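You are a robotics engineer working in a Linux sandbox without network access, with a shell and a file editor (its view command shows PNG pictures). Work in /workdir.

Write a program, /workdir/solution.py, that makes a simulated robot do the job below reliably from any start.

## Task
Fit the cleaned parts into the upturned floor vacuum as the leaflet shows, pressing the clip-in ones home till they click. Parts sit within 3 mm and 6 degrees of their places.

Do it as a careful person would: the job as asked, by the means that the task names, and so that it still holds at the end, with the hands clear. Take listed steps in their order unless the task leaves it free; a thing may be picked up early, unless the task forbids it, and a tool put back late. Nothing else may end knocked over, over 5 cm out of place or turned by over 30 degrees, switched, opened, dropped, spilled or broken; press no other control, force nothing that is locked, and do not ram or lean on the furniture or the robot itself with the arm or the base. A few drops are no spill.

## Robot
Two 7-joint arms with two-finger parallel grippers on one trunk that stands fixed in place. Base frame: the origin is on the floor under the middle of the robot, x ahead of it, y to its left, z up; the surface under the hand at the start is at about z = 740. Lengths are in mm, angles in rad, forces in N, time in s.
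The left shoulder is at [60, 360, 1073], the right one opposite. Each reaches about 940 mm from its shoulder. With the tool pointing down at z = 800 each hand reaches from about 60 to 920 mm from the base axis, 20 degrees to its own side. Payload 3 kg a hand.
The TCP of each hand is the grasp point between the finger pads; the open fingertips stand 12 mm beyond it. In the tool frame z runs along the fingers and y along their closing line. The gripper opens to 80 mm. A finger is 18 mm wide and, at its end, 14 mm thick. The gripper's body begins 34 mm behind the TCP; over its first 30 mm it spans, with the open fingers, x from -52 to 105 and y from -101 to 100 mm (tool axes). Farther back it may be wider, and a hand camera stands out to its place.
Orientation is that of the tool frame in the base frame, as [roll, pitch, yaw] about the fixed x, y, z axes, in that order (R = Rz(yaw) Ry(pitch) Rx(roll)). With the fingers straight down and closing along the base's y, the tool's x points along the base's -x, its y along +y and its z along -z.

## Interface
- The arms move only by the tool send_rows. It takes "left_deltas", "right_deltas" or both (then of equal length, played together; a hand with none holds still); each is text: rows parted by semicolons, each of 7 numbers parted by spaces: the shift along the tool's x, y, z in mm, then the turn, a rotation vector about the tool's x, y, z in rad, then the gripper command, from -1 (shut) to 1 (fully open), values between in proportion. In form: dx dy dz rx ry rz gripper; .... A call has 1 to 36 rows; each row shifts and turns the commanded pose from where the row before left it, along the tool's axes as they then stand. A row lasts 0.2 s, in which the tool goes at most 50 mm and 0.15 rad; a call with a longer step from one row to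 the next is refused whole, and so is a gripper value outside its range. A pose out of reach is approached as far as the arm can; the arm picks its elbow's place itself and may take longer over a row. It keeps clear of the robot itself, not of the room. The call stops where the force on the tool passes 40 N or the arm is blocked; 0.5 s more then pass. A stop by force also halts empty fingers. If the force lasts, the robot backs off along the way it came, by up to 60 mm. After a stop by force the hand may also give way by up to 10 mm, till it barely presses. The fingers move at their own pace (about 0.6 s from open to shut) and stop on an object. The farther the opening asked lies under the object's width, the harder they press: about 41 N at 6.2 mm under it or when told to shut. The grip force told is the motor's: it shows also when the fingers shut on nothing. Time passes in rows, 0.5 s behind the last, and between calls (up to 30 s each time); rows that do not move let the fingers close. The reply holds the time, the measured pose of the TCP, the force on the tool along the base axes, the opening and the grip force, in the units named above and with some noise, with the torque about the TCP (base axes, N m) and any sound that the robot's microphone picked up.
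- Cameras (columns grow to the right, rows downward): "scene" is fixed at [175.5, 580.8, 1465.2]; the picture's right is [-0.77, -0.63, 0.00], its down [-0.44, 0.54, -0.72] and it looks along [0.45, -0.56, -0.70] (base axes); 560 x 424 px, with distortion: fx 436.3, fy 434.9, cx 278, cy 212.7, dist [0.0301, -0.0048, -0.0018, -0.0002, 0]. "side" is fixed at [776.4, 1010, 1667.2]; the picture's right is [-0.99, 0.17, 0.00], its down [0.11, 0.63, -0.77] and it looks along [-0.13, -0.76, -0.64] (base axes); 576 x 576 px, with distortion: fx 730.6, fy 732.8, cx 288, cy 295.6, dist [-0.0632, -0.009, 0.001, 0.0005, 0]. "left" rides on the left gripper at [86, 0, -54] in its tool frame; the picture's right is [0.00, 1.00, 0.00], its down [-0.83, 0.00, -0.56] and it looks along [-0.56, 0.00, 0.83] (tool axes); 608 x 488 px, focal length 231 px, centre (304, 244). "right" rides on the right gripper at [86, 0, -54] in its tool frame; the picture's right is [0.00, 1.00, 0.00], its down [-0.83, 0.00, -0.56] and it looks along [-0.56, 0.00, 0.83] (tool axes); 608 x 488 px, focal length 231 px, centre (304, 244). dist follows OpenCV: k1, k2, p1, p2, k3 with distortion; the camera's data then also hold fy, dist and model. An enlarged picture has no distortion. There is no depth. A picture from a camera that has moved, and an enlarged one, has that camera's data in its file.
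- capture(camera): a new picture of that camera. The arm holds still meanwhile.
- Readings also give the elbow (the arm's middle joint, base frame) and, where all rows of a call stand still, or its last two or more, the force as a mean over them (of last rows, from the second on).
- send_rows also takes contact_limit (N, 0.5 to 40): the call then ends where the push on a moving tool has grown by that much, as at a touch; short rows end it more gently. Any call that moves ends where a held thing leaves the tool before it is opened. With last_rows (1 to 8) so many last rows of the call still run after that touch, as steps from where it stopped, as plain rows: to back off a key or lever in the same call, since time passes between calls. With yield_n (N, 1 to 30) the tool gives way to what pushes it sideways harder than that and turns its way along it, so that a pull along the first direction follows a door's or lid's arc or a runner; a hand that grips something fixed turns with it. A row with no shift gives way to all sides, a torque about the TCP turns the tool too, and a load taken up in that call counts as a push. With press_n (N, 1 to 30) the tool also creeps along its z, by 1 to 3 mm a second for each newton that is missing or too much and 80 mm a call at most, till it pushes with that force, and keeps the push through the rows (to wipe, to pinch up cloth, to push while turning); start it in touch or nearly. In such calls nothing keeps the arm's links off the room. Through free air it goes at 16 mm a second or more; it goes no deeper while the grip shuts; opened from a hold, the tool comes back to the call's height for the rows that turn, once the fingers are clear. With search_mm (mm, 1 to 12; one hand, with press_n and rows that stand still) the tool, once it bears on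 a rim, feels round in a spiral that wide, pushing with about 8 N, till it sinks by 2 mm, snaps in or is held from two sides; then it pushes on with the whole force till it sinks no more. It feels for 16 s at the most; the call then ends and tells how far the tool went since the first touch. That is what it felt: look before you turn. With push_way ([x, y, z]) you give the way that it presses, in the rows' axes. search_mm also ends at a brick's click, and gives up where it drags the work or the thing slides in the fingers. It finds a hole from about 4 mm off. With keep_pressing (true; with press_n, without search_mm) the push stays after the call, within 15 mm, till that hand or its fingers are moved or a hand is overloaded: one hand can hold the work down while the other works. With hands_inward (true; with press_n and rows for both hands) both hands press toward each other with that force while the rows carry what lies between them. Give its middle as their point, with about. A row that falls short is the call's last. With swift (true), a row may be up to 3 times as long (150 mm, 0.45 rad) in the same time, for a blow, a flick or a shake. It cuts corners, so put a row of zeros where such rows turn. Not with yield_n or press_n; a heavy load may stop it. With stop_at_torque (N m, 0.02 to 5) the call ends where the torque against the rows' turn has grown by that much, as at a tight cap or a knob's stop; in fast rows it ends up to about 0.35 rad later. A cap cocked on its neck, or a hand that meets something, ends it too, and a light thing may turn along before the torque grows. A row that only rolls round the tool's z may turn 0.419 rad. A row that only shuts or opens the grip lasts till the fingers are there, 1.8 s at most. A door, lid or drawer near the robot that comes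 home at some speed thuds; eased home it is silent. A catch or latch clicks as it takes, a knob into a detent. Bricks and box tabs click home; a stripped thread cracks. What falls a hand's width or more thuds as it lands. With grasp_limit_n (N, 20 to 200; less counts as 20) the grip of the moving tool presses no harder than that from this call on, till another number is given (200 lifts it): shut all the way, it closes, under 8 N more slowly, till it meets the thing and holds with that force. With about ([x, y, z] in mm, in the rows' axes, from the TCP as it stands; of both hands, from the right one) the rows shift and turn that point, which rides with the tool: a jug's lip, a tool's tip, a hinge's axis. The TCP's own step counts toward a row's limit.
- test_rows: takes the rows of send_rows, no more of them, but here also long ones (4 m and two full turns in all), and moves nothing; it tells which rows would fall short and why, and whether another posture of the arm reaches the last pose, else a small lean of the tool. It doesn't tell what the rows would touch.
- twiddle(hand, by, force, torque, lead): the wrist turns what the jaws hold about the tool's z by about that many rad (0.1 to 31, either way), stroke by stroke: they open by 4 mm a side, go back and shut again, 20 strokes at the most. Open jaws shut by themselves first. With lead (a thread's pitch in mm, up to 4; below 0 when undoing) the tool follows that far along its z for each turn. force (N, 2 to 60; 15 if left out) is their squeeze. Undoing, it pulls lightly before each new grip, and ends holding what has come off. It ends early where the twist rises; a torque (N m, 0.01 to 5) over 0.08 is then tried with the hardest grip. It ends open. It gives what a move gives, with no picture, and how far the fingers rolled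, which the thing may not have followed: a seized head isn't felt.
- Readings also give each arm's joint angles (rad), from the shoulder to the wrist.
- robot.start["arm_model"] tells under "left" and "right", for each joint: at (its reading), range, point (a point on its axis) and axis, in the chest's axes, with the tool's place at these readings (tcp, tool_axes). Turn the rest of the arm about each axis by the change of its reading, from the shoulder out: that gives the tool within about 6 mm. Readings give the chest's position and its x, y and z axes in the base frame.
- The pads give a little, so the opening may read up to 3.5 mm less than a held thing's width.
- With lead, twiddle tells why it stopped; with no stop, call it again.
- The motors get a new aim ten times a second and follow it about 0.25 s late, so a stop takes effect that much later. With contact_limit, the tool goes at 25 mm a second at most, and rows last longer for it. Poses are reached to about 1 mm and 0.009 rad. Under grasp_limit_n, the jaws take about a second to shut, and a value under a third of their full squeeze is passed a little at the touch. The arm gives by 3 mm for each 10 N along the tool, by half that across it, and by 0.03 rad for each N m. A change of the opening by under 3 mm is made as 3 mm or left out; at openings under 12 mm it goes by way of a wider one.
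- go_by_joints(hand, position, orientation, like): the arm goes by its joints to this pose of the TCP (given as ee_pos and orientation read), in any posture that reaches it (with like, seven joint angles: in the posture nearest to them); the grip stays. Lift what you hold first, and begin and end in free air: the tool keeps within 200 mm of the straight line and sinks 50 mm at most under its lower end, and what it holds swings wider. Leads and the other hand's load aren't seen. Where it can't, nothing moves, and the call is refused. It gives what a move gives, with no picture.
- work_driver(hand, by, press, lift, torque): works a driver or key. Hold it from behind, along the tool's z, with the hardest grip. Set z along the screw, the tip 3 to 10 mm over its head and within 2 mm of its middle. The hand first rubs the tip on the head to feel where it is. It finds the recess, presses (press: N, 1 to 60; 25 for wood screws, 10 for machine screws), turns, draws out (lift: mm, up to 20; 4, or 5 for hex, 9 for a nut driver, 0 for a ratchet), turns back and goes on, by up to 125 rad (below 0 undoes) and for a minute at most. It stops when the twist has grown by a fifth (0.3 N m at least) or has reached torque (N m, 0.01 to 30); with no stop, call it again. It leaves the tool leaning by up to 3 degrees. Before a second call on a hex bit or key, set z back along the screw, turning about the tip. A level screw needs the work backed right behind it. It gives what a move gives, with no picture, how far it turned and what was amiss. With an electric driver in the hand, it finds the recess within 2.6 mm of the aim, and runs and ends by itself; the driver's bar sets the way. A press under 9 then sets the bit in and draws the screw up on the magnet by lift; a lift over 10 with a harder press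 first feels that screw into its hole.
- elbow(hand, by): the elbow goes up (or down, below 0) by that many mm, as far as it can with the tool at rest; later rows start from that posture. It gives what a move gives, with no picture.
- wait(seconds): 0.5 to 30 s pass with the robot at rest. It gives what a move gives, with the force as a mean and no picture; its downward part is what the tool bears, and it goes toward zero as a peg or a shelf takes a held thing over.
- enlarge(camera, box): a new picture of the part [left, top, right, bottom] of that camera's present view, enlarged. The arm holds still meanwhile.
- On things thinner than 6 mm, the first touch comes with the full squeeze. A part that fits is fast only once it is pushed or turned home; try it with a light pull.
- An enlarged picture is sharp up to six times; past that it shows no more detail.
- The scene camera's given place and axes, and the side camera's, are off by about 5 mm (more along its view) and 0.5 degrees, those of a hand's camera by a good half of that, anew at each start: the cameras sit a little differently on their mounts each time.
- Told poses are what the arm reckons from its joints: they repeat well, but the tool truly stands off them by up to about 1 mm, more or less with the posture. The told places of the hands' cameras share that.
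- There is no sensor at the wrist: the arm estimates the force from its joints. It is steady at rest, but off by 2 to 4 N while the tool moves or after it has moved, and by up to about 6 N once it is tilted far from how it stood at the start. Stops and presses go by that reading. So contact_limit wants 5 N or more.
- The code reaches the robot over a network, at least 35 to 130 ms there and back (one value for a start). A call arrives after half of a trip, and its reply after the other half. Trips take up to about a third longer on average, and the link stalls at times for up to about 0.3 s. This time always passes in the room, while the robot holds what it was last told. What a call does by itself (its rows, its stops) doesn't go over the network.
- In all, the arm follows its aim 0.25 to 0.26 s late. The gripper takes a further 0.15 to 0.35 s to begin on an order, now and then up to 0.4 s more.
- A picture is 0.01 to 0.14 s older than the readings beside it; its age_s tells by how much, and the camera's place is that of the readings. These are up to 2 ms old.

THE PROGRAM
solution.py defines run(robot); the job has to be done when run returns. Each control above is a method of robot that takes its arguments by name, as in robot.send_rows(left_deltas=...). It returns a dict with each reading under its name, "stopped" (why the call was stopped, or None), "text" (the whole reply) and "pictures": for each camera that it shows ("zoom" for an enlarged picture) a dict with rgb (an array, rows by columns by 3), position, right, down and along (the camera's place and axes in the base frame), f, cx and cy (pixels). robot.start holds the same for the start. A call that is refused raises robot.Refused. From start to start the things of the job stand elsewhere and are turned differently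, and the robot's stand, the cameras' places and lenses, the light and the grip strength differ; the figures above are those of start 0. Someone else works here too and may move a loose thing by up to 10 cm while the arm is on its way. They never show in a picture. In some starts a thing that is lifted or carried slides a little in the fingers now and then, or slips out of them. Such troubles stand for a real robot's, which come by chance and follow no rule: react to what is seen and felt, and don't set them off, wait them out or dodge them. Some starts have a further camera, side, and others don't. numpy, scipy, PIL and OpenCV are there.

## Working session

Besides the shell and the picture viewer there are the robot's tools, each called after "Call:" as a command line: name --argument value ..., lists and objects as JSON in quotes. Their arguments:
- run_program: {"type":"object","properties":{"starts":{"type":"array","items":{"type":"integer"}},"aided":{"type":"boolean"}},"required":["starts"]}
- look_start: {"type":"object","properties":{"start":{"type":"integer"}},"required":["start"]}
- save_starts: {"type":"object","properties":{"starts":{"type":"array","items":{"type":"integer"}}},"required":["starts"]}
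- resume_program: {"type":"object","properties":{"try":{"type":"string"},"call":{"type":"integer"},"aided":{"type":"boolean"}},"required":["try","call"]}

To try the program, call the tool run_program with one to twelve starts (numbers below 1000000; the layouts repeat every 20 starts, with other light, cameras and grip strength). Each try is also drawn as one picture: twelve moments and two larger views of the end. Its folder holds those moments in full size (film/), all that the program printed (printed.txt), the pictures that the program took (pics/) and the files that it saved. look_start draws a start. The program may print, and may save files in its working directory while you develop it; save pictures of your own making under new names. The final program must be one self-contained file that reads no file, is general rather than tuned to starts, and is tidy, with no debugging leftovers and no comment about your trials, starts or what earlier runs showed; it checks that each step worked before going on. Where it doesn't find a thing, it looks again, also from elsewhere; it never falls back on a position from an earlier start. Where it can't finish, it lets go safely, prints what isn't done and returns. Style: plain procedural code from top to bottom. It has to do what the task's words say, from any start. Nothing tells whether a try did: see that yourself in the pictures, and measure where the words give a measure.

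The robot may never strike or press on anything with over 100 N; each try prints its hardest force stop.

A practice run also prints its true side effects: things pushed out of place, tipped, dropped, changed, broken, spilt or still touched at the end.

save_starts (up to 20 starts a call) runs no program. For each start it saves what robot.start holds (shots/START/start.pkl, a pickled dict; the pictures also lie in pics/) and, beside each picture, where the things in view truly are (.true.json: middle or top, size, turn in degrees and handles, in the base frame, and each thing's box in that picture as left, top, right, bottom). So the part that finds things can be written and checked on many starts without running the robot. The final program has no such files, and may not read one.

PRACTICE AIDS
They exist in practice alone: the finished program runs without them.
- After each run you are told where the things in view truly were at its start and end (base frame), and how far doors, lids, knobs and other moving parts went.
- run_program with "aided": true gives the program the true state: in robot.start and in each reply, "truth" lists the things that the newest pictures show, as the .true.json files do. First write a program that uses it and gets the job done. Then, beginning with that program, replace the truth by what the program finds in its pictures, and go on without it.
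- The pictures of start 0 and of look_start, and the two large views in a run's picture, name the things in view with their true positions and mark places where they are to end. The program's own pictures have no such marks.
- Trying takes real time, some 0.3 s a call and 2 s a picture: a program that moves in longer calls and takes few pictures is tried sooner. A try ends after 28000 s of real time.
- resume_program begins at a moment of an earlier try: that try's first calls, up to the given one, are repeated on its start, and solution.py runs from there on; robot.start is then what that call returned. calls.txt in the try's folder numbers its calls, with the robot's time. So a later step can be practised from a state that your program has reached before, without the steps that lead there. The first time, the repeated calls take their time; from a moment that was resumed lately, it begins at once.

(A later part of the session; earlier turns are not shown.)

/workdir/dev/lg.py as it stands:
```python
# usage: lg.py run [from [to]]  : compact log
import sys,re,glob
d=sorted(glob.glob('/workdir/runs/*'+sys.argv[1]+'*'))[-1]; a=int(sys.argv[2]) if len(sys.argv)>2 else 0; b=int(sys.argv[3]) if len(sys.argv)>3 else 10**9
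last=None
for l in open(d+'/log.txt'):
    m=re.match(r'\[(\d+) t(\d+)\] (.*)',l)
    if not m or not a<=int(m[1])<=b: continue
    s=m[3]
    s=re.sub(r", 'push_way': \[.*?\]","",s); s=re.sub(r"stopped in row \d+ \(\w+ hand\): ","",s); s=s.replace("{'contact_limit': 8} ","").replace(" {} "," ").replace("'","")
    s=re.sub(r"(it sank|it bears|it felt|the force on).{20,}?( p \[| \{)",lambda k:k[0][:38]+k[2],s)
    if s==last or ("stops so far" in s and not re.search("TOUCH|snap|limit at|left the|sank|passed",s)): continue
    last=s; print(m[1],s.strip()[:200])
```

```bash
cd /workdir && cat src/d_move.py src/e_plan.py
```

```text
# ---------------------------------------------------------------- the arms

def call(control, **arguments):
    """Uses one of the robot's controls and keeps its readings. A refusal counts as a stop."""
    try:
        reply = getattr(S["robot"], control)(**arguments)
    except S["robot"].Refused as refusal:
        reply = {"stopped": f"refused: {refusal}"}
        note("REFUSED", control, refusal)  #DEV
        return reply  #DEV
    if "left_ee_pos" in reply and control != "test_rows":
        S["now"] = reply
        S["snaps"] += any(sound in str(reply.get("heard")) for sound in ("snap", "click"))
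    trace(control, arguments, reply)  #DEV
    return reply


def tool_of(hand):
    pose = shift(*(S["now"][hand + "_ee_pos"] + S["bias"][hand]))
    pose[:3, :3] = Rotation.from_euler("xyz", S["now"][hand + "_orientation"]).as_matrix()
    return S["offset"][hand] @ pose @ shift(z=S["longer"][hand])


def gap_of(hand):
    return S["now"][hand + "_finger_gap"]


def unit(vector):
    return vector / (np.linalg.norm(vector) + 1e-9)


def heading(vector):
    return np.degrees(np.arctan2(vector[1], vector[0]))


def wrapped(degrees, middle=0.0):
    return (degrees - middle + 180) % 360 - 180 + middle


def raised(pose, height):
    return shift(z=height) @ pose


def posture(hand, pose):
    """Estimates how the arm stands at a tool pose, elbow up: points inside it, the tool's unwound yaw, and the strain."""
    shoulder, axis = S["shoulder"][hand], pose[:3, 2]
    flange = pose[:3, 3] - 207 * axis
    forearm = radial = unit((flange - shoulder) * [1, 1, 0])
    for _ in range(4):
        out = unit(forearm - (forearm @ axis) * axis)
        wrist = flange - 88 * out
        span = np.linalg.norm(wrist - shoulder)
        way = (wrist - shoulder) / span
        slant = np.arccos(np.clip((span ** 2 + 393 ** 2 - 327 ** 2) / (2 * span * 393), -1, 1)) + 0.21
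        forearm = np.cos(slant) * way - np.sin(slant) * unit([0, 0, 1] - way[2] * way)
    middle = -45 if hand == "left" else 45
    roll = wrapped(np.degrees(np.arctan2(-pose[:3, 1] @ out, -pose[:3, 0] @ out)), middle)
    bend = np.degrees(np.arccos(np.clip(forearm @ axis, -1, 1))) * np.sign(out @ radial)
    margins = np.array([(712 - span) / 50, (span - 225) / 90, (158 - abs(roll - middle)) / 30, (bend - 12) / 20])
    # A wrist that is bent only sideways is apt to flip on the way there.
    downward = np.degrees(np.arctan2(np.cross(forearm, axis) @ np.cross([0, 0, 1], radial), forearm @ axis))
    strain = 3 * np.sum(np.clip(1 - np.r_[margins, (downward + 3) / 20], 0, None) ** 2) if margins.min() > 0 else np.inf
    yaw = wrapped(heading(pose[:3, 1]) - 90, heading(out) + roll)
    side = 70 * np.cross(axis, out)
    return np.array([flange, wrist + side, wrist - side, wrist - 90 * forearm, wrist - 180 * forearm]), yaw, strain


def keep_elbow_up(hand):
    """Lifts an elbow that has swung aside. Returns whether the wrist is bent the usual way, which keeps it off the table."""
    shoulder, tool = S["shoulder"][hand], tool_of(hand)
    aside = (S["now"][hand + "_elbow"] - shoulder) @ unit(np.cross([0, 0, 1], posture(hand, tool)[0][1:3].mean(axis=0) - shoulder))
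    if abs(aside) > 70:
        before = S["now"][hand + "_elbow"], S["now"][hand + "_joint angles"]  #DEV
        call("elbow", hand=hand, by=200)
        note("ELBOW", aside, np.array(before[0]), np.array(S["now"][hand + "_elbow"]), before[1][4:6], S["now"][hand + "_joint angles"][4:6], (tool_of(hand) - tool)[:3, 3])  #DEV
    return S["now"][hand + "_joint angles"][5] > 0.05


def between(hand, start, goal, step=45.0, sweep=7.5):
    """Poses from start to goal in even steps, turning the way round that the wrist allows."""
    first, last = posture(hand, start)[1], posture(hand, goal)[1]
    if angle_between(start, goal) < 20:
        last = wrapped(last, first)
    lean = turn("z", -first)[:3, :3] @ start[:3, :3]
    tilt = Rotation.from_matrix(lean.T @ turn("z", -last)[:3, :3] @ goal[:3, :3]).as_rotvec()
    way = goal[:3, 3] - start[:3, 3]
    count = int(max(np.linalg.norm(way) / step, (abs(last - first) + np.degrees(np.linalg.norm(tilt))) / sweep)) + 1
    poses = []
    for share in np.arange(1, count + 1) / count:
        pose = shift(*(start[:3, 3] + share * way)) @ turn("z", first + share * (last - first))
        pose[:3, :3] = pose[:3, :3] @ lean @ Rotation.from_rotvec(share * tilt).as_matrix()
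        poses.append(pose)
    return poses


def rows_along(hand, goals, step=45.0, sweep=7.5):
    poses = [tool_of(hand)]
    for goal in goals:
        poses += between(hand, poses[-1], goal, step, sweep)
    moves = [inverse(a) @ b for a, b in zip(poses, poses[1:])]
    return [np.r_[move[:3, 3], Rotation.from_matrix(move[:3, :3]).as_rotvec()] for move in moves]


def deltas(hand, rows):
    grip = S["opening"][hand] / 40 - 1
    return {hand + "_deltas": ";".join(" ".join(f"{value:.5f}" for value in (*row, grip)) for row in rows)}


def in_reach(hand, goals):
    reply = call("test_rows", **deltas(hand, rows_along(hand, goals, 400, 50)))
    return "text" in reply and "fall short" not in reply["text"]


def move(hand, *goals, step=45.0, **options):
    """Goes through the goals in straight lines. Returns why it stopped early, or None."""
    rows = rows_along(hand, goals, step) + [np.zeros(6)]
    for first in range(0, len(rows), 36):
        stopped = call("send_rows", **deltas(hand, rows[first:first + 36]), **options)["stopped"]
        if stopped:
            return stopped
    return None


def set_opening(hand, opening):
    S["opening"][hand] = float(np.clip(opening, 0, 80))
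    call("send_rows", **deltas(hand, [np.zeros(6)] * 3))


def look(hand, points=None):
    """A view from the hand's camera, enlarged to the given points where that makes it sharper."""
    tool, box = tool_of(hand), None
    if points is not None:
        pixels = project(S["lens"][hand], points, tool @ CAMERA_ON_TOOL @ S["mount"][hand])
        size = S["lens"][hand]["size"]
        low, high = np.clip(pixels.min(axis=0), 0, size), np.clip(pixels.max(axis=0), 0, size)
        half = size / 2 * np.clip(np.max((high - low + 12) / size), 1 / 6, 1)
        middle = np.clip((low + high) / 2, half, size - half)
        if half[0] < 0.45 * size[0]:
            box = [int(round(value)) for value in (*(middle - half), *(middle + half))]
    pictures = call("enlarge", camera=hand, box=box).get("pictures") if box else None
    picture = pictures["zoom"] if pictures else call("capture", camera=hand)["pictures"][hand]
    record(picture, hand, tool, gap_of(hand))  #DEV
    view = make_view(picture, hand, gap_of(hand))
    # The told places of tool and camera disagree by a millimetre or so; all is reckoned from the camera's.
    S["bias"][hand] = S["bias"][hand] + 0.4 * (view["tool"] - tool_of(hand))[:3, 3]
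    return view


# ---------------------------------------------------------------- room for the hand

def skin(x, y, z, step):
    """Points all over the faces of the box with the given ranges."""
    axes = [np.linspace(low, high, int((high - low) / step) + 2) for low, high in (x, y, z)]
    points = np.stack(np.meshgrid(*axes), axis=-1).reshape(-1, 3)
    return points[np.any((points == points.min(axis=0)) | (points == points.max(axis=0)), axis=1)]


FINGER = np.vstack([skin((-9, 9), (0, 14), (-8, 12), 4), skin((-10, 10), (0, 21), (-20, -8), 5),
                    skin((-12, 12), (0, 28), (-34, -20), 5)])
HAND_BODY = np.vstack([skin((-21, 21), (-104, 104), (-112, -34), 11), skin((-52, -28), (-16, 16), (-86, -48), 11),
                       skin((-44, 44), (-98, 44), (-160, -112), 14), skin((28, 73), (-8, 8), (-104, -74), 12),
                       apply(shift(91, 0, -70) @ turn("y", -34), skin((-14, 14), (-13, 13), (-13, 13), 9))])
ARM_LINK = lathe((1, -65), (33, -56), (56, -33), (65, 0), sides=16)


def chassis_pieces():
    posts = [block(x, -78, 8, 8, 0, 8) for x in (-82, 82)]
    return [apply(S["chassis"], piece) for piece in [lathe((CHASSIS_RADIUS, -DECK_HEIGHT), (CHASSIS_RADIUS, 0))] + posts]


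def pose_of(thing):
    return S["chassis"] @ thing["seat"] if "seat" in thing else thing["pose"]


def others(*left_out):
    return [piece for thing in S["things"] if not any(thing is other for other in left_out)
            for piece in pieces_at(thing["kind"], pose_of(thing))]


def known_heights(*left_out):
    """The height of the chassis, with its pockets, and of the parts."""
    deck, things = np.full((2, *MAP_CELLS), S["table"], np.float32)
    pockets = [block(x, y, length - 2, width - 2, floor, floor) for x, y, length, width, _, floor in POCKETS]
    pockets = [apply(S["chassis"], piece) for piece in pockets + [block(0, 8, 148, 3, -14, -14)]]
    for image, pieces in ((deck, chassis_pieces() + pockets), (things, sorted(others(*left_out), key=lambda p: p[:, 2].max()))):
        for piece in pieces:
            fill(image, cells_of(piece)[:, ::-1], float(piece[:, 2].max()))
    return np.maximum(deck, things)


def height_maps(*left_out):
    """The height of all that stands on the table, widened a little for the fingers and more for the rest."""
    heights = np.maximum(known_heights(*left_out), S["table"] + S["clutter"])
    maps = {name: cv2.dilate(heights, disc(radius)) for name, radius in (("fingers", 2), ("body", 6), ("ease", 16))}
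    return dict(maps, travel=np.maximum(maps["body"], S["table"] + 72))


def headroom(heights, points):
    cells = np.clip(np.round(cells_of(points)).astype(int), 0, np.array(MAP_CELLS) - 1)
    return float(np.min(points[:, 2] - heights[cells[:, 0], cells[:, 1]]))


def finger_points(pose, opening):
    one = FINGER + [0, opening / 2, 0]
    return apply(pose, np.vstack([one, one * [1, -1, 1]]))


def body_points(pose, joints):
    return np.vstack([apply(pose, HAND_BODY)] + [ARM_LINK + joint for joint in joints])


def lifted_clear(hand, pose, maps, load=None):
    """The pose, raised till the arm and its load pass over all that is under them."""
    points = [body_points(pose, posture(hand, pose)[0]), finger_points(pose, S["opening"][hand])]
    points += [] if load is None else [apply(pose, load)]
    return raised(pose, max(0, 14 - headroom(maps["travel"], np.vstack(points))))


def near_edge(x):
    """By how much a place is too near the table's front or back edge for a part that slips there to stay on the table."""
    return np.clip(170 - np.minimum(x - S["front"], S["back"] + 60 - x), 0, None)


def routes(hand, start, goal, maps, load=None):
    """Ways to the goal, the best first: up just as far as things demand, across, and down."""
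    middle = (start[:3, 3] + goal[:3, 3]) / 2
    inward = unit((S["shoulder"][hand] - middle) * [1, 1, 0])
    found = []
    for detour in (0, 70, 150, -100):
        level = [raised(pose, -pose[2, 3]) for pose in (start, goal)]
        poses = [level[0]] + between(hand, *level, 20, 8)
        bulge = np.minimum(1, 3 * np.minimum(np.linspace(0, 1, len(poses)), np.linspace(1, 0, len(poses))))
        poses = [shift(*(detour * share * inward)) @ pose for pose, share in zip(poses, bulge)]
        height = min(start[2, 3], goal[2, 3])
        for pose in poses:
            height = lifted_clear(hand, raised(pose, height), maps, load)[2, 3]
        third = len(poses) // 3
        corners = [raised(pose, height) for pose in (poses[0], poses[third], poses[-1 - third], poses[-1])]
        strain = max(min(posture(hand, raised(pose, height))[2], 100) for pose in poses)
        risk = 0 if load is None else np.mean([near_edge(pose[0, 3]) for pose in poses])
        found.append((height + abs(detour) / 4 + 3 * strain + 4 * risk, corners + [goal]))
    return [way for _, way in sorted(found, key=lambda entry: entry[0])]


# ---------------------------------------------------------------- choosing grasps

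def resting_poses(kind):
    """How a part can rest on the table, with its middle over the origin."""
    poses = []
    for lean in [np.eye(4)] * (kind != "caster") + [turn("y", 90)] * (kind in ("wheel", "caster")):
        corners = np.vstack(pieces_at(kind, lean))
        middle = (corners.min(axis=0) + corners.max(axis=0)) / 2 if lean[2, 2] < 0.5 else np.zeros(3)
        poses.append(shift(-middle[0], -middle[1], -corners[:, 2].min()) @ lean)
    return poses


def from_above(x, y, tips, closing, width, cost=0.0, pitches=(0, -15, 15, 30, -30, 45)):
    """Grasps of a standing part, with the fingertips reaching down to the height `tips`."""
    grasps = []
    for flip in (0, 180):
        for pitch in pitches:
            sine, cosine = np.sin(np.radians(pitch)), np.cos(np.radians(pitch))
            pose = (shift(x, y, tips) @ turn("z", closing + flip) @ shift(7 * sine, 0, 12 * cosine + 9 * abs(sine))
                    @ turn("y", pitch) @ DOWN)
            grasps.append({"pose": pose, "width": width, "cost": cost + (pitch / 15) ** 2})
    return grasps


def from_the_side(x, z, width):
    """Grasps that close along a part's y and lean between its top and the side that is up while it lies."""
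    return [{"pose": shift(-x, 0, z) @ turn("y", -lean) @ turn("z", flip) @ DOWN, "width": width, "cost": 0.0}
            for lean in (33, 37, 45, 53, 57) for flip in (0, 180)]


def while_lying(kind, grasps):
    return [dict(grasp, pose=inverse(resting_poses(kind)[-1]) @ grasp["pose"]) for grasp in grasps]


def along_length(tips, width, offsets, y=0.0):
    return [grasp for x in offsets for grasp in from_above(x, y, tips, 0, width, abs(x) / 8)]


def roller_grasps():
    """By the body, best near an end; by an end plate; and by a plate that has come to lie askew in its slot."""
    grasps = [grasp for x, cost in ((-45, 0), (45, 0), (-22, 8), (22, 8), (0, 10)) for grasp in from_above(x, 0, 9.5, 0, 26, cost)]
    for x in (-69.5, 69.5):
        grasps += [grasp for tips in (16, 20) for grasp in from_above(x, 0, tips, 0, 28, tips / 2 - 2, (0,))]
        grasps += [dict(grasp, pose=shift(z=14) @ turn("x", roll) @ grasp["pose"])
                   for roll in (-22, 22) for grasp in from_above(x, 0, 2, 0, 31, 20, (0,))]
    return grasps


def clear_of_part(kind, grasp):
    """Whether the gripper's body and camera stay off the part that it holds."""
    points = apply(grasp["pose"], HAND_BODY)
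    return all(np.max(points @ faces[:, :3].T + faces[:, 3], axis=1).min() > 2
               for faces in (ConvexHull(corners).equations for _, corners in SHAPES[kind]))


GRASPS = {
    "battery": along_length(11, 30, (0, -14, 14)) + from_above(0, 0, 11, 90, 72, 3) + from_above(0, 0, 15.2, 0, 30, 8, (0,)),
    "cover": from_above(0, 0, 5.8, 0, 12) + from_above(0, 0, 5.8, 90, 36, 1),
    "rubber roller": roller_grasps(),
    "bristle roller": roller_grasps(),
    "guard": along_length(4, 10, (0, -10, 10), -36) + along_length(4, 10, (0, -10, 10), 36),
    "cup": along_length(32, 50, (0, -18, 18)) + from_above(13.6, 0, 30, 90, 2.6, 4),
    "filter": from_above(0, 0, 25, 0, 42) + from_above(0, 0, 25, 90, 39),
    "lid": along_length(5.8, 50, (0, -16, 16)),
    "wheel": from_above(0, 0, 38, 90, 17) + from_the_side(8, 24, 76)
    + while_lying("wheel", from_above(-10, 0, 12, 0, 76) + from_above(-10, 0, 21, 0, 76, 6) + from_above(0, 0, 12, 90, 60.6, 2)),
    "brush": [dict(grasp, pose=turn("z", arm) @ grasp["pose"]) for arm in (0, 120, 240)
              for grasp in from_above(6.5, 0, 3.5, 0, 24)],
    "caster": from_the_side(5.5, 26, 24) + while_lying("caster", from_above(4, 0, 5, 0, 24) + [
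        grasp for x, closing, width in ((2, 28, 27), (2, -28, 27), (0, 60, 33), (0, -60, 33), (0, 90, 35))
        for grasp in from_above(x, 0, 4, closing, width, 12, (0, -15, 15))]),
}
GRASPS = {kind: [grasp for grasp in grasps if clear_of_part(kind, grasp)] for kind, grasps in GRASPS.items()}
# Where the fingertips press on a part: the spots along it, the height of its top, the hand's turns and its opening.
PRESSES = {kind: [[press for closing in closings for press in from_above(x, 0, top, closing, width, 0, (0,))] for x in spots]
           for kind, spots, top, closings, width in (
               ("battery", [0], 21, (0, 90), 0), ("cover", [0], 14, (0, 90), 0),
               ("rubber roller", [-69.5, 69.5], 28, (0, 90), 0), ("bristle roller", [-69.5, 69.5], 28, (0, 90), 0),
               ("guard", [0], 12, (0,), 58), ("cup", [0], 43.3, (0,), 36), ("filter", [0], 35.5, (0, 90), 0),
               ("lid", [0], 12.8, (0, 90), 0), ("wheel", [0], 59.7, (0, 90), 0), ("brush", [0], 16, (0, 60, 120), 0),
               ("caster", [0], 34.5, (0, 60, 120), 0))}
# How far above its seat a part begins to enter it, and how far it may slide down once it is let go.
ENTRY = {"battery": 21.5, "cover": 3, "rubber roller": 24, "bristle roller": 24, "guard": 3, "cup": 35.5, "filter": 41.6,
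         "lid": 5, "wheel": 34, "brush": 8, "caster": 13}
MOST_FALL = {"battery": 17, "cover": 2, "rubber roller": 20, "bristle roller": 20, "guard": 1.5, "cup": 8, "filter": 20,
             "lid": 2, "wheel": 9, "brush": 2, "caster": 5}
# The way along the chassis' y from the divider between the rollers to each roller's outer wall.
OUTWARD = {"rubber roller": 1, "bristle roller": -1}
CLIP_IN = ("cover", "guard", "lid", "wheel", "brush", "caster")


def opening_for(grasp, spare):
    return min(grasp["width"] + 2 * spare, 80)


def shortfall(tool, grasp, maps, spare=3):
    """How far above a pose the hand has to stay so that its open fingers touch nothing."""
    return max(0.0, 1 - headroom(maps["fingers"], finger_points(tool, opening_for(grasp, spare))))


def grasp_cost(hand, grasp, pose, maps, allowance):
    """How awkward it is to hold a part so at this pose; on the chassis the hand may stop short of it."""
    tool = pose @ grasp["pose"]
    if tool[2, 2] > -0.5 or abs(tool[2, 1]) > 0.65:
        return np.inf
    short = shortfall(tool, grasp, maps, 3 if allowance else 5)
    if short > allowance:
        return np.inf
    tool = raised(tool, short)
    joints, _, strain = posture(hand, tool)
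    body = body_points(tool, joints)
    if strain == np.inf or headroom(maps["body"], body) < 4:
        return np.inf
    crowding = np.clip(12 - headroom(maps["ease"], body), 0, 12) / 4
    crowding += 0 if allowance else 2 * (headroom(maps["body"], finger_points(tool, opening_for(grasp, 5))) < 1)
    return strain + crowding + grasp["cost"] / 2 + short / 5 + 15 * abs(tool[2, 1])


def most_short(thing):
    return min(MOST_FALL[thing["kind"]], 6) * ("astray" in thing)


def ease_of_taking(thing, maps):
    return min(grasp_cost(hand, grasp, thing["pose"], maps, most_short(thing)) for hand in HANDS for grasp in GRASPS[thing["kind"]])


def room_below(maps, height):
    """For each cell of the plan, the distance to the nearest thing that stands higher than this over the table."""
    return cv2.distanceTransform((maps["fingers"] < S["table"] + height).astype(np.uint8), cv2.DIST_L2, 5) * CELL


def free_spots(maps, near, apart_by=0):
    """Roomy places on the mat, the handiest to a point first."""
    room = room_below(maps, 3)
    inland = cv2.distanceTransform(S["mat"], cv2.DIST_L2, 5) * CELL
    reach = np.min([abs(np.linalg.norm(PLAN - S["shoulder"][hand][:2], axis=2) - 520) for hand in HANDS], axis=0)
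    distance = np.linalg.norm(PLAN - near[:2], axis=2)
    score = np.minimum(room, 150) - np.clip(reach - 60, 0, None) / 2 - distance / 10 - near_edge(PLAN[..., 0]) / 3
    score[(inland < 65) | (room < 45) | (distance < apart_by)] = -np.inf
    spots = []
    while len(spots) < 5 and score.max() > -np.inf:
        spots.append(PLAN.reshape(-1, 2)[np.argmax(score)])
        score[np.linalg.norm(PLAN - spots[-1], axis=2) < 90] = -np.inf
    return spots


def transfers(thing, seats, spots=()):
    """The first moves of the ways that bring a part to a seat, by way of the spots if need be; with no seats, to a spot."""
    kind, maps = thing["kind"], height_maps(thing)
    holds = [(hand, grasp) for hand in HANDS for grasp in GRASPS[kind]]
    stops = []
    for spot in spots:
        for rest in resting_poses(kind):
            for yaw in range(0, 360, 30):
                stop = shift(*spot, S["table"]) @ turn("z", yaw) @ rest
                if headroom(maps["body"], apply(stop, outline_points(kind))) > -2:
                    stops.append(stop)
    poses = [thing["pose"]] + seats + stops
    shorts = [most_short(thing)] + [MOST_FALL[kind]] * len(seats) + [0] * len(stops)
    cost = np.array([[grasp_cost(hand, grasp, pose, maps, short) for hand, grasp in holds] for pose, short in zip(poses, shorts)])
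    cost[1 + len(seats):] += np.reshape([near_edge(stop[0, 3]) / 30 for stop in stops], (-1, 1))
    legs = np.min(cost[:, None] + cost[None], axis=2) + 10
    onward = np.array([np.inf] + [0.0] * len(seats) + [np.inf if seats else 0.0] * len(stops))
    for _ in range(3):
        onward[1:] = np.minimum(onward, np.min(legs + onward, axis=1))[1:]
    bias = [0.5 * (hand != S["active"]) + sum(4 * (hand == other and alike(grasp["pose"], grip, 10)) for other, grip in S["failed"])
            for hand, grasp in holds]
    total = cost[0] + cost + onward[:, None] + bias
    return [{"thing": thing, "hand": holds[hold][0], "grasp": holds[hold][1], "goal": poses[index],
             "seated": index <= len(seats), "cost": total[index, hold]}
            for index, hold in zip(*np.unravel_index(np.argsort(total, axis=None)[:300], total.shape))
            if total[index, hold] < np.inf]


def drags(thing):
    """Ways to draw a part that can't be taken where it lies to where it can, with the fingertips pressed on its top."""
    kind, pose, maps = thing["kind"], thing["pose"], height_maps(thing)
    tops = [np.r_[piece[:, :2].mean(axis=0), piece[:, 2].max()] for piece in pieces_at(kind, pose)]
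    spot = max(tops, key=lambda top: top[2] - np.linalg.norm((top - middle_of(kind, pose))[:2]) / 8)
    presses = [{"pose": inverse(pose) @ shift(*spot) @ turn("z", yaw) @ turn("y", pitch) @ shift(8 * np.sign(pitch), 0, 12) @ DOWN,
                "width": 0, "cost": (pitch / 15) ** 2} for yaw in range(0, 360, 15) for pitch in (0, -15, 15, 30, -30, 45)]
    holds = sorted(((grasp_cost(hand, press, pose, maps, 0), hand, press) for hand in HANDS for press in presses),
                   key=lambda hold: hold[0])
    outline, plans = apply(pose, outline_points(kind)), []
    room = np.minimum(room_below(maps, 45), 130) * cv2.erode(cv2.dilate(S["mat"], np.ones((1, 61), np.uint8)), disc(30))
    for length in (30, 60, 100):
        for way in (apply(turn("z", yaw), [length, 0, 0]) for yaw in range(0, 360, 20)):
            path = [shift(*(way * share)) for share in np.linspace(0, 1, length // 10 + 1)]
            clear = [headroom(maps["fingers"], apply(step, outline)) > -3 for step in path]
            space = room[tuple(cells_of(spot + way).astype(int))]
            if not all(clear[1:]) or not space:
                continue
            ease = min(ease_of_taking(dict(thing, pose=path[-1] @ pose), maps), 60) + length / 20
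            hold = next((hold for hold in holds[:40] if hold[0] < np.inf and all(
                grasp_cost(hold[1], hold[2], step @ pose, maps, 0) < np.inf for step in path[::-2])), None)
            if hold:
                plans.append({"thing": thing, "hand": hold[1], "grasp": hold[2], "goal": path[-1] @ pose, "seated": False,
                              "drag": True, "cost": ease + hold[0] - space / 10})
    return plans


def outline_points(kind):
    """Points all over the boxes round a part's pieces."""
    return np.vstack([skin(*zip(corners.min(axis=0), corners.max(axis=0)), 8) for _, corners in SHAPES[kind]])
```

Call:
run_program --starts '[170,171,172,173,174,175,176]'

```text
start 170: the program ran to its end; ended at 1195 s after 797 calls; force stops 1, the hardest at 40 N; side effects: none; picture: runs/030_start170/film.png
truly, at the start (base frame, mm): floor vacuum chassis middle [489.0, -10.0, 773.0], turned -90.0 degrees; bristle roller middle [338.0, 341.0, 754.0], turned -37.0 degrees; rubber roller middle [444.0, 238.0, 754.0], turned -95.0 degrees; battery pack middle [661.0, -89.0, 750.0], turned 84.0 degrees; dust cup middle [364.0, -235.0, 762.0], turned -71.0 degrees; pleated filter middle [307.0, -118.0, 757.0], turned 130.0 degrees; brush guard middle [538.0, 261.0, 746.0], turned -83.0 degrees; wheel unit middle [681.0, 357.0, 755.0], turned 110.0 degrees; wheel unit middle [649.0, 228.0, 755.0], turned -173.0 degrees; battery cover middle [567.0, -301.0, 747.0], turned -93.0 degrees; ball caster middle [342.0, -389.0, 752.0], turned 33.0 degrees; corner brush middle [571.0, -200.0, 748.0], turned 5.0 degrees; corner brush middle [658.0, -316.0, 748.0], turned -106.0 degrees; dust cup lid middle [455.0, -234.0, 746.0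], turned -87.0 degrees; caster stand middle [449.0, -355.0, 749.0], turned -90.0 degrees; red label bottle middle [529.0, -500.0, 800.0], turned -90.0 degrees
truly, at the end (base frame, mm): floor vacuum chassis middle [488.0, -11.0, 773.0], turned -90.0 degrees; bristle roller middle [480.0, -11.0, 785.0], turned -90.0 degrees; rubber roller middle [513.0, -10.0, 785.0], turned -90.0 degrees; battery pack middle [425.0, -11.0, 784.0], turned -90.0 degrees; dust cup middle [573.0, -11.0, 784.0], turned -90.0 degrees; pleated filter middle [573.0, -47.0, 783.0], turned -90.0 degrees; brush guard middle [496.0, -11.0, 801.0], turned -90.0 degrees; wheel unit middle [497.0, -115.0, 794.0], turned -90.0 degrees; wheel unit middle [496.0, 93.0, 794.0], turned 90.0 degrees; battery cover middle [424.0, -12.0, 802.0], turned -90.0 degrees; ball caster middle [375.0, -12.0, 803.0], turned 94.0 degrees; corner brush middle [418.0, -89.0, 806.0], turned 31.0 degrees; corner brush middle [410.0, 62.0, 806.0], turned -89.0 degrees; dust cup lid middle [573.0, -11.0, 809.0], turned -90.0 degrees; green label bottle middle [444.0, -580.0, 800.0], turned -90.0 degrees; trigger head middle [427.0, -495.0, 772.0], turned 0.0 degrees
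All parts are fitted.
calls 797 t 1195 real 1191 MB 332 surveys 1 {'=====': 20, 'LOST': 2, 'felt': 3, 'SLID': 1, 'again': 4, '] out of reach': 1, 'thud': 1, 'passed its limit': 1}

start 171: the program ran to its end; ended at 1143 s after 753 calls; force stops 0; side effects: none; picture: runs/030_start171/film.png
truly, at the start (base frame, mm): floor vacuum chassis middle [477.0, 59.0, 773.0], turned 89.0 degrees; bristle roller middle [313.0, 331.0, 754.0], turned 75.0 degrees; rubber roller middle [287.0, 107.0, 754.0], turned 88.0 degrees; battery pack middle [286.0, -178.0, 750.0], turned 60.0 degrees; dust cup middle [370.0, -203.0, 762.0], turned -93.0 degrees; pleated filter middle [346.0, -327.0, 757.0], turned -121.0 degrees; brush guard middle [519.0, 343.0, 746.0], turned -84.0 degrees; wheel unit middle [407.0, 375.0, 755.0], turned 23.0 degrees; wheel unit middle [661.0, 355.0, 755.0], turned -153.0 degrees; battery cover middle [549.0, -285.0, 747.0], turned -110.0 degrees; ball caster middle [681.0, -342.0, 752.0], turned 2.0 degrees; corner brush middle [609.0, -164.0, 748.0], turned -62.0 degrees; corner brush middle [687.0, -274.0, 748.0], turned -3.0 degrees; dust cup lid middle [499.0, -153.0, 746.0], turned -91.0 degrees; red label bottle middle [529.0, -450.0, 800.0], turned -90.0 degrees; caster stand middle [449.0, -305.0, 749.0], turned -90.0 degrees
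truly, at the end (base frame, mm): floor vacuum chassis middle [477.0, 59.0, 773.0], turned 89.0 degrees; bristle roller middle [486.0, 59.0, 785.0], turned 89.0 degrees; rubber roller middle [453.0, 60.0, 785.0], turned 89.0 degrees; battery pack middle [541.0, 58.0, 784.0], turned 89.0 degrees; dust cup middle [393.0, 60.0, 784.0], turned 89.0 degrees; pleated filter middle [394.0, 96.0, 783.0], turned 90.0 degrees; brush guard middle [469.0, 60.0, 801.0], turned -91.0 degrees; wheel unit middle [471.0, 163.0, 794.0], turned 89.0 degrees; wheel unit middle [468.0, -44.0, 794.0], turned -91.0 degrees; battery cover middle [541.0, 58.0, 802.0], turned -91.0 degrees; ball caster middle [590.0, 57.0, 803.0], turned -49.0 degrees; corner brush middle [561.0, -28.0, 806.0], turned -31.0 degrees; corner brush middle [549.0, 136.0, 806.0], turned -151.0 degrees; dust cup lid middle [393.0, 60.0, 809.0], turned 89.0 degrees; green label bottle middle [444.0, -530.0, 800.0], turned -90.0 degrees
All parts are fitted.
calls 753 t 1142 real 1129 MB 336 surveys 1 {'=====': 18, 'felt': 1, 'NOT HOME': 1, 'again': 1}

start 172: the program ran to its end; ended at 1060 s after 746 calls; force stops 2, the hardest at 40 N; side effects: none; picture: runs/030_start172/film.png
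truly, at the start (base frame, mm): floor vacuum chassis middle [489.0, 40.0, 773.0], turned -90.0 degrees; bristle roller middle [309.0, 17.0, 754.0], turned -100.0 degrees; rubber roller middle [525.0, 275.0, 754.0], turned -33.0 degrees; battery pack middle [536.0, -152.0, 750.0], turned -94.0 degrees; dust cup middle [343.0, -187.0, 762.0], turned -126.0 degrees; pleated filter middle [460.0, -377.0, 757.0], turned 175.0 degrees; brush guard middle [494.0, 424.0, 746.0], turned -175.0 degrees; wheel unit middle [351.0, 293.0, 755.0], turned -37.0 degrees; wheel unit middle [669.0, 314.0, 755.0], turned 154.0 degrees; battery cover middle [531.0, -295.0, 747.0], turned -87.0 degrees; ball caster middle [359.0, -310.0, 752.0], turned 29.0 degrees; corner brush middle [618.0, -172.0, 748.0], turned -60.0 degrees; corner brush middle [657.0, -303.0, 748.0], turned -45.0 degrees; dust cup lid middle [451.0, -189.0, 746.0], turned -99.0 degrees; leaflet middle [783.0, 13.0, 873.0], turned -89.0 degrees; caster stand middle [449.0, -305.0, 749.0], turned -90.0 degrees
truly, at the end (base frame, mm): floor vacuum chassis middle [489.0, 39.0, 773.0], turned -90.0 degrees; bristle roller middle [481.0, 39.0, 785.0], turned -90.0 degrees; rubber roller middle [513.0, 40.0, 785.0], turned -90.0 degrees; battery pack middle [425.0, 40.0, 784.0], turned -89.0 degrees; dust cup middle [574.0, 40.0, 784.0], turned -90.0 degrees; pleated filter middle [574.0, 3.0, 783.0], turned 90.0 degrees; brush guard middle [497.0, 39.0, 801.0], turned -90.0 degrees; wheel unit middle [497.0, 143.0, 794.0], turned 90.0 degrees; wheel unit middle [497.0, -65.0, 794.0], turned -90.0 degrees; battery cover middle [425.0, 39.0, 802.0], turned -90.0 degrees; ball caster middle [376.0, 39.0, 803.0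], turned 164.0 degrees; corner brush middle [411.0, -51.0, 806.0], turned -89.0 degrees; corner brush middle [418.0, 126.0, 806.0], turned 32.0 degrees; dust cup lid middle [574.0, 40.0, 809.0], turned -90.0 degrees; green label bottle middle [444.0, -530.0, 800.0], turned -90.0 degrees
All parts are fitted.
calls 746 t 1060 real 1086 MB 333 surveys 1 {'=====': 22, 'pick failed': 1, 'felt': 2, 'DRAG': 1, 'again': 2, '] out of reach': 4, 'passed its limit': 2}

start 173: the program ran to its end; ended at 961 s after 588 calls; force stops 0; side effects: none; picture: runs/030_start173/film.png
truly, at the start (base frame, mm): floor vacuum chassis middle [539.0, 90.0, 773.0], turned -90.0 degrees; bristle roller middle [366.0, 241.0, 754.0], turned -89.0 degrees; rubber roller middle [463.0, 401.0, 754.0], turned -92.0 degrees; battery pack middle [787.0, -245.0, 750.0], turned 14.0 degrees; dust cup middle [416.0, -124.0, 762.0], turned -75.0 degrees; pleated filter middle [392.0, -260.0, 757.0], turned -34.0 degrees; brush guard middle [580.0, 420.0, 746.0], turned -93.0 degrees; wheel unit middle [384.0, 379.0, 755.0], turned -71.0 degrees; wheel unit middle [599.0, 264.0, 755.0], turned -61.0 degrees; battery cover middle [597.0, -145.0, 747.0], turned -95.0 degrees; ball caster middle [335.0, -165.0, 752.0], turned 20.0 degrees; corner brush middle [681.0, -154.0, 748.0], turned -167.0 degrees; corner brush middle [632.0, -277.0, 748.0], turned 36.0 degrees; dust cup lid middle [507.0, -149.0, 746.0], turned -85.0 degrees; caster stand middle [499.0, -255.0, 749.0], turned -90.0 degrees; trigger head middle [477.0, -395.0, 772.0], turned 0.0 degrees
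truly, at the end (base frame, mm): floor vacuum chassis middle [539.0, 90.0, 773.0], turned -90.0 degrees; bristle roller middle [531.0, 91.0, 785.0], turned -90.0 degrees; rubber roller middle [563.0, 90.0, 785.0], turned 90.0 degrees; battery pack middle [475.0, 90.0, 784.0], turned -90.0 degrees; dust cup middle [624.0, 90.0, 784.0], turned -90.0 degrees; pleated filter middle [624.0, 54.0, 783.0], turned 91.0 degrees; brush guard middle [547.0, 90.0, 801.0], turned -90.0 degrees; wheel unit middle [490.0, 332.0, 769.0], turned -83.0 degrees; wheel unit middle [599.0, 264.0, 755.0], turned -61.0 degrees; battery cover middle [475.0, 90.0, 802.0], turned -90.0 degrees; ball caster middle [335.0, -165.0, 752.0], turned 20.0 degrees; corner brush middle [681.0, -154.0, 748.0], turned -167.0 degrees; corner brush middle [632.0, -277.0, 748.0], turned 36.0 degrees; dust cup lid middle [624.0, 90.0, 809.0], turned -90.0 degrees
Not fitted: wheel, wheel, caster, brush, brush
calls 588 t 961 real 989 MB 391 surveys 4 {'=====': 9, 'LOST': 1, 'felt': 1, 'SLID': 3, 'NO PLAN': 4, 'again': 4, 'thud': 1}

start 174: the program ran to its end; ended at 1046 s after 675 calls; force stops 2, the hardest at 40 N; side effects: none; picture: runs/030_start174/film.png
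truly, at the start (base frame, mm): floor vacuum chassis middle [511.0, 19.0, 773.0], turned -88.0 degrees; bristle roller middle [382.0, 268.0, 754.0], turned -125.0 degrees; rubber roller middle [676.0, 289.0, 754.0], turned 177.0 degrees; battery pack middle [342.0, -284.0, 750.0], turned -154.0 degrees; dust cup middle [308.0, -100.0, 762.0], turned -101.0 degrees; pleated filter middle [475.0, -429.0, 757.0], turned -57.0 degrees; brush guard middle [523.0, 270.0, 746.0], turned -98.0 degrees; wheel unit middle [730.0, 373.0, 755.0], turned 45.0 degrees; wheel unit middle [629.0, 220.0, 755.0], turned 88.0 degrees; battery cover middle [529.0, -335.0, 747.0], turned -90.0 degrees; ball caster middle [536.0, -407.0, 752.0], turned 107.0 degrees; corner brush middle [625.0, -210.0, 748.0], turned -140.0 degrees; corner brush middle [710.0, -336.0, 748.0], turned 94.0 degrees; dust cup lid middle [453.0, -201.0, 746.0], turned -104.0 degrees; red label bottle middle [529.0, -500.0, 800.0], turned -90.0 degrees; trigger head middle [427.0, -495.0, 772.0], turned 0.0 degrees
truly, at the end (base frame, mm): floor vacuum chassis middle [511.0, 19.0, 773.0], turned -88.0 degrees; bristle roller middle [503.0, 19.0, 785.0], turned 92.0 degrees; rubber roller middle [535.0, 21.0, 785.0], turned -88.0 degrees; battery pack middle [447.0, 17.0, 784.0], turned -88.0 degrees; dust cup middle [595.0, 24.0, 784.0], turned -88.0 degrees; pleated filter middle [596.0, -12.0, 783.0], turned 92.0 degrees; brush guard middle [519.0, 20.0, 801.0], turned -88.0 degrees; wheel unit middle [515.0, 124.0, 794.0], turned -88.0 degrees; wheel unit middle [523.0, -84.0, 794.0], turned 92.0 degrees; battery cover middle [447.0, 17.0, 802.0], turned -88.0 degrees; ball caster middle [398.0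, 15.0, 803.0], turned 95.0 degrees; corner brush middle [437.0, -74.0, 806.0], turned -86.0 degrees; corner brush middle [436.0, 103.0, 806.0], turned 33.0 degrees; dust cup lid middle [595.0, 24.0, 809.0], turned -88.0 degrees; green label bottle middle [444.0, -580.0, 800.0], turned -90.0 degrees; trigger head middle [427.0, -495.0, 772.0], turned 0.0 degrees
All parts are fitted.
calls 675 t 1046 real 1040 MB 309 surveys 1 {'=====': 17, 'felt': 1, 'DRAG': 1, '] out of reach': 1, 'passed its limit': 2}

start 175: the program ran to its end; ended at 981 s after 671 calls; force stops 0; side effects: none; picture: runs/030_start175/film.png
truly, at the start (base frame, mm): floor vacuum chassis middle [477.0, -51.0, 773.0], turned -91.0 degrees; bristle roller middle [294.0, 26.0, 754.0], turned -83.0 degrees; rubber roller middle [441.0, 244.0, 754.0], turned -95.0 degrees; battery pack middle [521.0, -282.0, 750.0], turned -86.0 degrees; dust cup middle [347.0, -434.0, 762.0], turned -105.0 degrees; pleated filter middle [344.0, -259.0, 757.0], turned -68.0 degrees; brush guard middle [550.0, 246.0, 746.0], turned -77.0 degrees; wheel unit middle [656.0, 125.0, 755.0], turned 0.0 degrees; wheel unit middle [348.0, 172.0, 755.0], turned 53.0 degrees; battery cover middle [517.0, -403.0, 747.0], turned -98.0 degrees; ball caster middle [299.0, -183.0, 752.0], turned 56.0 degrees; corner brush middle [620.0, -251.0, 748.0], turned -65.0 degrees; corner brush middle [766.0, -367.0, 748.0], turned -17.0 degrees; dust cup lid middle [428.0, -276.0, 746.0], turned -95.0 degrees; caster stand middle [449.0, -405.0, 749.0], turned -90.0 degrees; red label bottle middle [529.0, -550.0, 800.0], turned -90.0 degrees
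truly, at the end (base frame, mm): floor vacuum chassis middle [477.0, -51.0, 773.0], turned -91.0 degrees; bristle roller middle [469.0, -51.0, 785.0], turned -90.0 degrees; rubber roller middle [502.0, -52.0, 785.0], turned -91.0 degrees; battery pack middle [413.0, -50.0, 784.0], turned -91.0 degrees; dust cup middle [562.0, -51.0, 784.0], turned -91.0 degrees; pleated filter middle [561.0, -87.0, 783.0], turned 90.0 degrees; brush guard middle [485.0, -51.0, 801.0], turned -91.0 degrees; wheel unit middle [484.0, -155.0, 794.0], turned -91.0 degrees; wheel unit middle [486.0, 53.0, 794.0], turned -91.0 degrees; battery cover middle [413.0, -50.0, 802.0], turned -91.0 degrees; ball caster middle [364.0, -50.0, 803.0], turned 163.0 degrees; corner brush middle [400.0, 24.0, 806.0], turned -91.0 degrees; corner brush middle [404.0, -126.0, 806.0], turned 42.0 degrees; dust cup lid middle [562.0, -51.0, 809.0], turned -91.0 degrees; green label bottle middle [444.0, -630.0, 800.0], turned -90.0 degrees; trigger head middle [427.0, -545.0, 772.0], turned 0.0 degrees
All parts are fitted.
calls 671 t 981 real 1004 MB 308 surveys 1 {'=====': 17, 'felt': 1}

start 176: the program ran to its end; ended at 1019 s after 665 calls; force stops 0; side effects: none; picture: runs/030_start176/film.png
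truly, at the start (base frame, mm): floor vacuum chassis middle [535.0, 63.0, 773.0], turned -8.0 degrees; bristle roller middle [442.0, 309.0, 754.0], turned 89.0 degrees; rubber roller middle [532.0, 314.0, 754.0], turned -77.0 degrees; battery pack middle [682.0, -168.0, 750.0], turned -158.0 degrees; dust cup middle [469.0, -176.0, 762.0], turned -90.0 degrees; pleated filter middle [400.0, -294.0, 757.0], turned 90.0 degrees; brush guard middle [632.0, 336.0, 746.0], turned -91.0 degrees; wheel unit middle [713.0, 321.0, 770.0], turned -8.0 degrees; wheel unit middle [878.0, 299.0, 755.0], turned -43.0 degrees; battery cover middle [611.0, -314.0, 747.0], turned 89.0 degrees; ball caster middle [718.0, -263.0, 752.0], turned -165.0 degrees; corner brush middle [379.0, -213.0, 748.0], turned 112.0 degrees; corner brush middle [794.0, -346.0, 748.0], turned -25.0 degrees; dust cup lid middle [594.0, -169.0, 746.0], turned -83.0 degrees; trigger head middle [527.0, -445.0, 772.0], turned 0.0 degrees; red label bottle middle [629.0, -450.0, 800.0], turned -90.0 degrees
truly, at the end (base frame, mm): floor vacuum chassis middle [535.0, 63.0, 773.0], turned -8.0 degrees; bristle roller middle [534.0, 55.0, 785.0], turned 173.0 degrees; rubber roller middle [539.0, 87.0, 785.0], turned -8.0 degrees; battery pack middle [527.0, -1.0, 784.0], turned -8.0 degrees; dust cup middle [547.0, 147.0, 784.0], turned -8.0 degrees; pleated filter middle [582.0, 142.0, 783.0], turned 171.0 degrees; brush guard middle [537.0, 71.0, 801.0], turned 173.0 degrees; wheel unit middle [640.0, 57.0, 794.0], turned -8.0 degrees; wheel unit middle [433.0, 84.0, 794.0], turned -8.0 degrees; battery cover middle [527.0, -1.0, 802.0], turned 173.0 degrees; ball caster middle [520.0, -49.0, 803.0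], turned -81.0 degrees; corner brush middle [441.0, 4.0, 806.0], turned 112.0 degrees; corner brush middle [603.0, -18.0, 806.0], turned 112.0 degrees; dust cup lid middle [547.0, 147.0, 809.0], turned -8.0 degrees
All parts are fitted.
calls 665 t 1019 real 1012 MB 307 surveys 1 {'=====': 16, 'felt': 2, 'again': 1}
```

```bash
cd /workdir
python3 dev/lg.py 030_start173 | grep -v -E "test_rows|ELBOW|by: 200" | awk '/===== wheel/{f=1} f' | cut -c1-220 | head -70
```

```text
374 ===== wheel left [-8,0,24,-80.3,0,161.1] [696,422,739.6] False 13.98
381 last look wheel [0.6,-0.2,0.0] 0.15 0.34
388 gripped wheel 76.0 [0.5,0,0.8,-0.1,0,-0.3] pushed [0,-0.1] 0.65
391 the held thing left the tool {heard: thud} p [511.4,396.8,859.2] F [-0.7,-0.2,2.0] gap 66.0
393 LOST wheel [518.2,391.6,853.7]
408 again wheel 4 [(0.38, True), (0.38, True), (0.37, True)] at [492, 332, 768] tilt 135
408 NO PLAN wheel
448 chassis found 0.87 [(np.float32(-0.242), 0.65), (np.float32(-0.096), 0.37)]
453 closer wheel [485.8,332,739.6] 0.17
456 closer wheel [487.1,316.2,754.6] 0.08
456 leaflet 747.9 -168.11 250.01 1.5
468 again wheel 4 [(0.38, True), (0.37, True), (0.37, True)] at [491, 332, 769] tilt 135
468 leaflet 747.9 -168.11 250.01 1.5
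468 survey [538.8,90.5,797.8,0,0,-89.9] wheel:0.74@586,290 caster:0.54@319,-172 brush:0.39@625,-282 brush:0.33@689,-152 wheel:0.38@470,330  []
468 NO PLAN wheel
506 chassis found 0.89 [(np.float32(-0.267), 0.68), (np.float32(-0.108), 0.35)]
512 closer wheel [481.9,348.5,754.6] 0.01
515 closer wheel [485.8,331.8,739.6] 0.17
515 leaflet 748.32 -161.42 256.66 1.0
527 again wheel 4 [(0.36, True), (0.36, True), (0.36, True)] at [492, 332, 769] tilt 135
527 leaflet 748.32 -161.42 256.66 1.0
527 survey [539,90.5,797.6,0,0,-89.9] wheel:0.81@585,290 caster:0.66@319,-172 brush:0.47@689,-152 brush:0.47@625,-282 wheel:0.36@470,330  []
527 NO PLAN wheel
566 chassis found 0.88 [(np.float32(-0.257), 0.66), (np.float32(-0.105), 0.35)]
571 closer wheel [485.9,331.8,739.6] 0.17
574 closer wheel [483.9,346.5,754.6] 0.04
574 leaflet 748.85 -168.11 250.01 1.5
586 again wheel 4 [(0.36, True), (0.36, True), (0.36, True)] at [491, 332, 768] tilt 135
586 leaflet 748.85 -168.11 250.01 1.5
586 survey [539.1,90.5,797.5,0,0,-89.9] wheel:0.67@585,290 caster:0.55@319,-171 brush:0.42@625,-282 brush:0.41@689,-152 wheel:0.36@470,330  []
586 NO PLAN wheel
588 real seconds 989.1
```

```bash
cd /workdir && python3 dev/lg.py 030_start175 | grep -v -E "test_rows|ELBOW|by: 200" | awk '/===== brush/{f=1} f' | cut -c1-220 | head -90
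```

```text
595 ===== brush right [-2.3,4.1,17.4,7.9,13.6,-59.6] [398.3,32.6,798.3] True 1.0
600 last look brush [-0.2,0.2,0.0] 0.03 0.98
608 gripped brush 23.0 [-0.2,0.7,-0.5,-0.1,-0.2,0.2] pushed [0.5,0.1] 0.96
613 held brush still [0,0,0,0.0] 0.94 slid [-0.3,0,0.3,-0.1] 0.94  gap 23.0
614 chassis [-0.5,-0.1,-0.1,0,0,0.0] 0.97
620 TOUCH p [396.1,34.3,816.6] F [0.4,2.1,-0.2] gap 23.0
620 down brush short 0.0 [0.6,-0.4,1.0] enough 3.0
629 pressed brush [0.8,0.5,1.7] [-2.6, -0.5, 10.2] 0
632 {press_n: 30}  {heard: snap} p [398.9,32.4,826.3] F [-9.7,-9.9,31.0] gap 0.0
632 pressed brush [-0.4,-0.2,0.6] [-9.7, -9.9, 31.0] 1
635 ===== brush right [4.7,0,17.4,0,-15,0.0] [396.9,-130.9,798.2] True 1.04
640 last look brush [-0.8,1.4,0.0] 0.17 0.93
648 gripped brush 22.8 [0.1,-1.3,0.2,0.4,0.1,0] pushed [0.5,0.4] 0.95
652 held brush still [0,0,0,0] 0.48 slid [0.2,0,-0.1,0] 0.48  gap 22.8
653 chassis [-0.4,0.2,0,0,0,-0.1] 0.86
656 TOUCH p [393.3,-128,816.3] F [-3.7,1.2,1.1] gap 22.8
656 down brush short 0.0 [-0.5,0.5,1.3] enough 3.0
664 pressed brush [0.6,0.7,1.6] [-2.8, 1.4, 11.0] 0
666 TOUCH p [396.9,-131,827.5] F [-0.3,1.6,1.4] gap 0.0
667 {press_n: 30}  {heard: snap} p [396.8,-131.2,826.2] F [-10.7,-5.9,35.2] gap 0.0
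667 pressed brush [-0.9,0.1,0.4] [-10.7, -5.9, 35.2] 1
671 real seconds 1003.76
```

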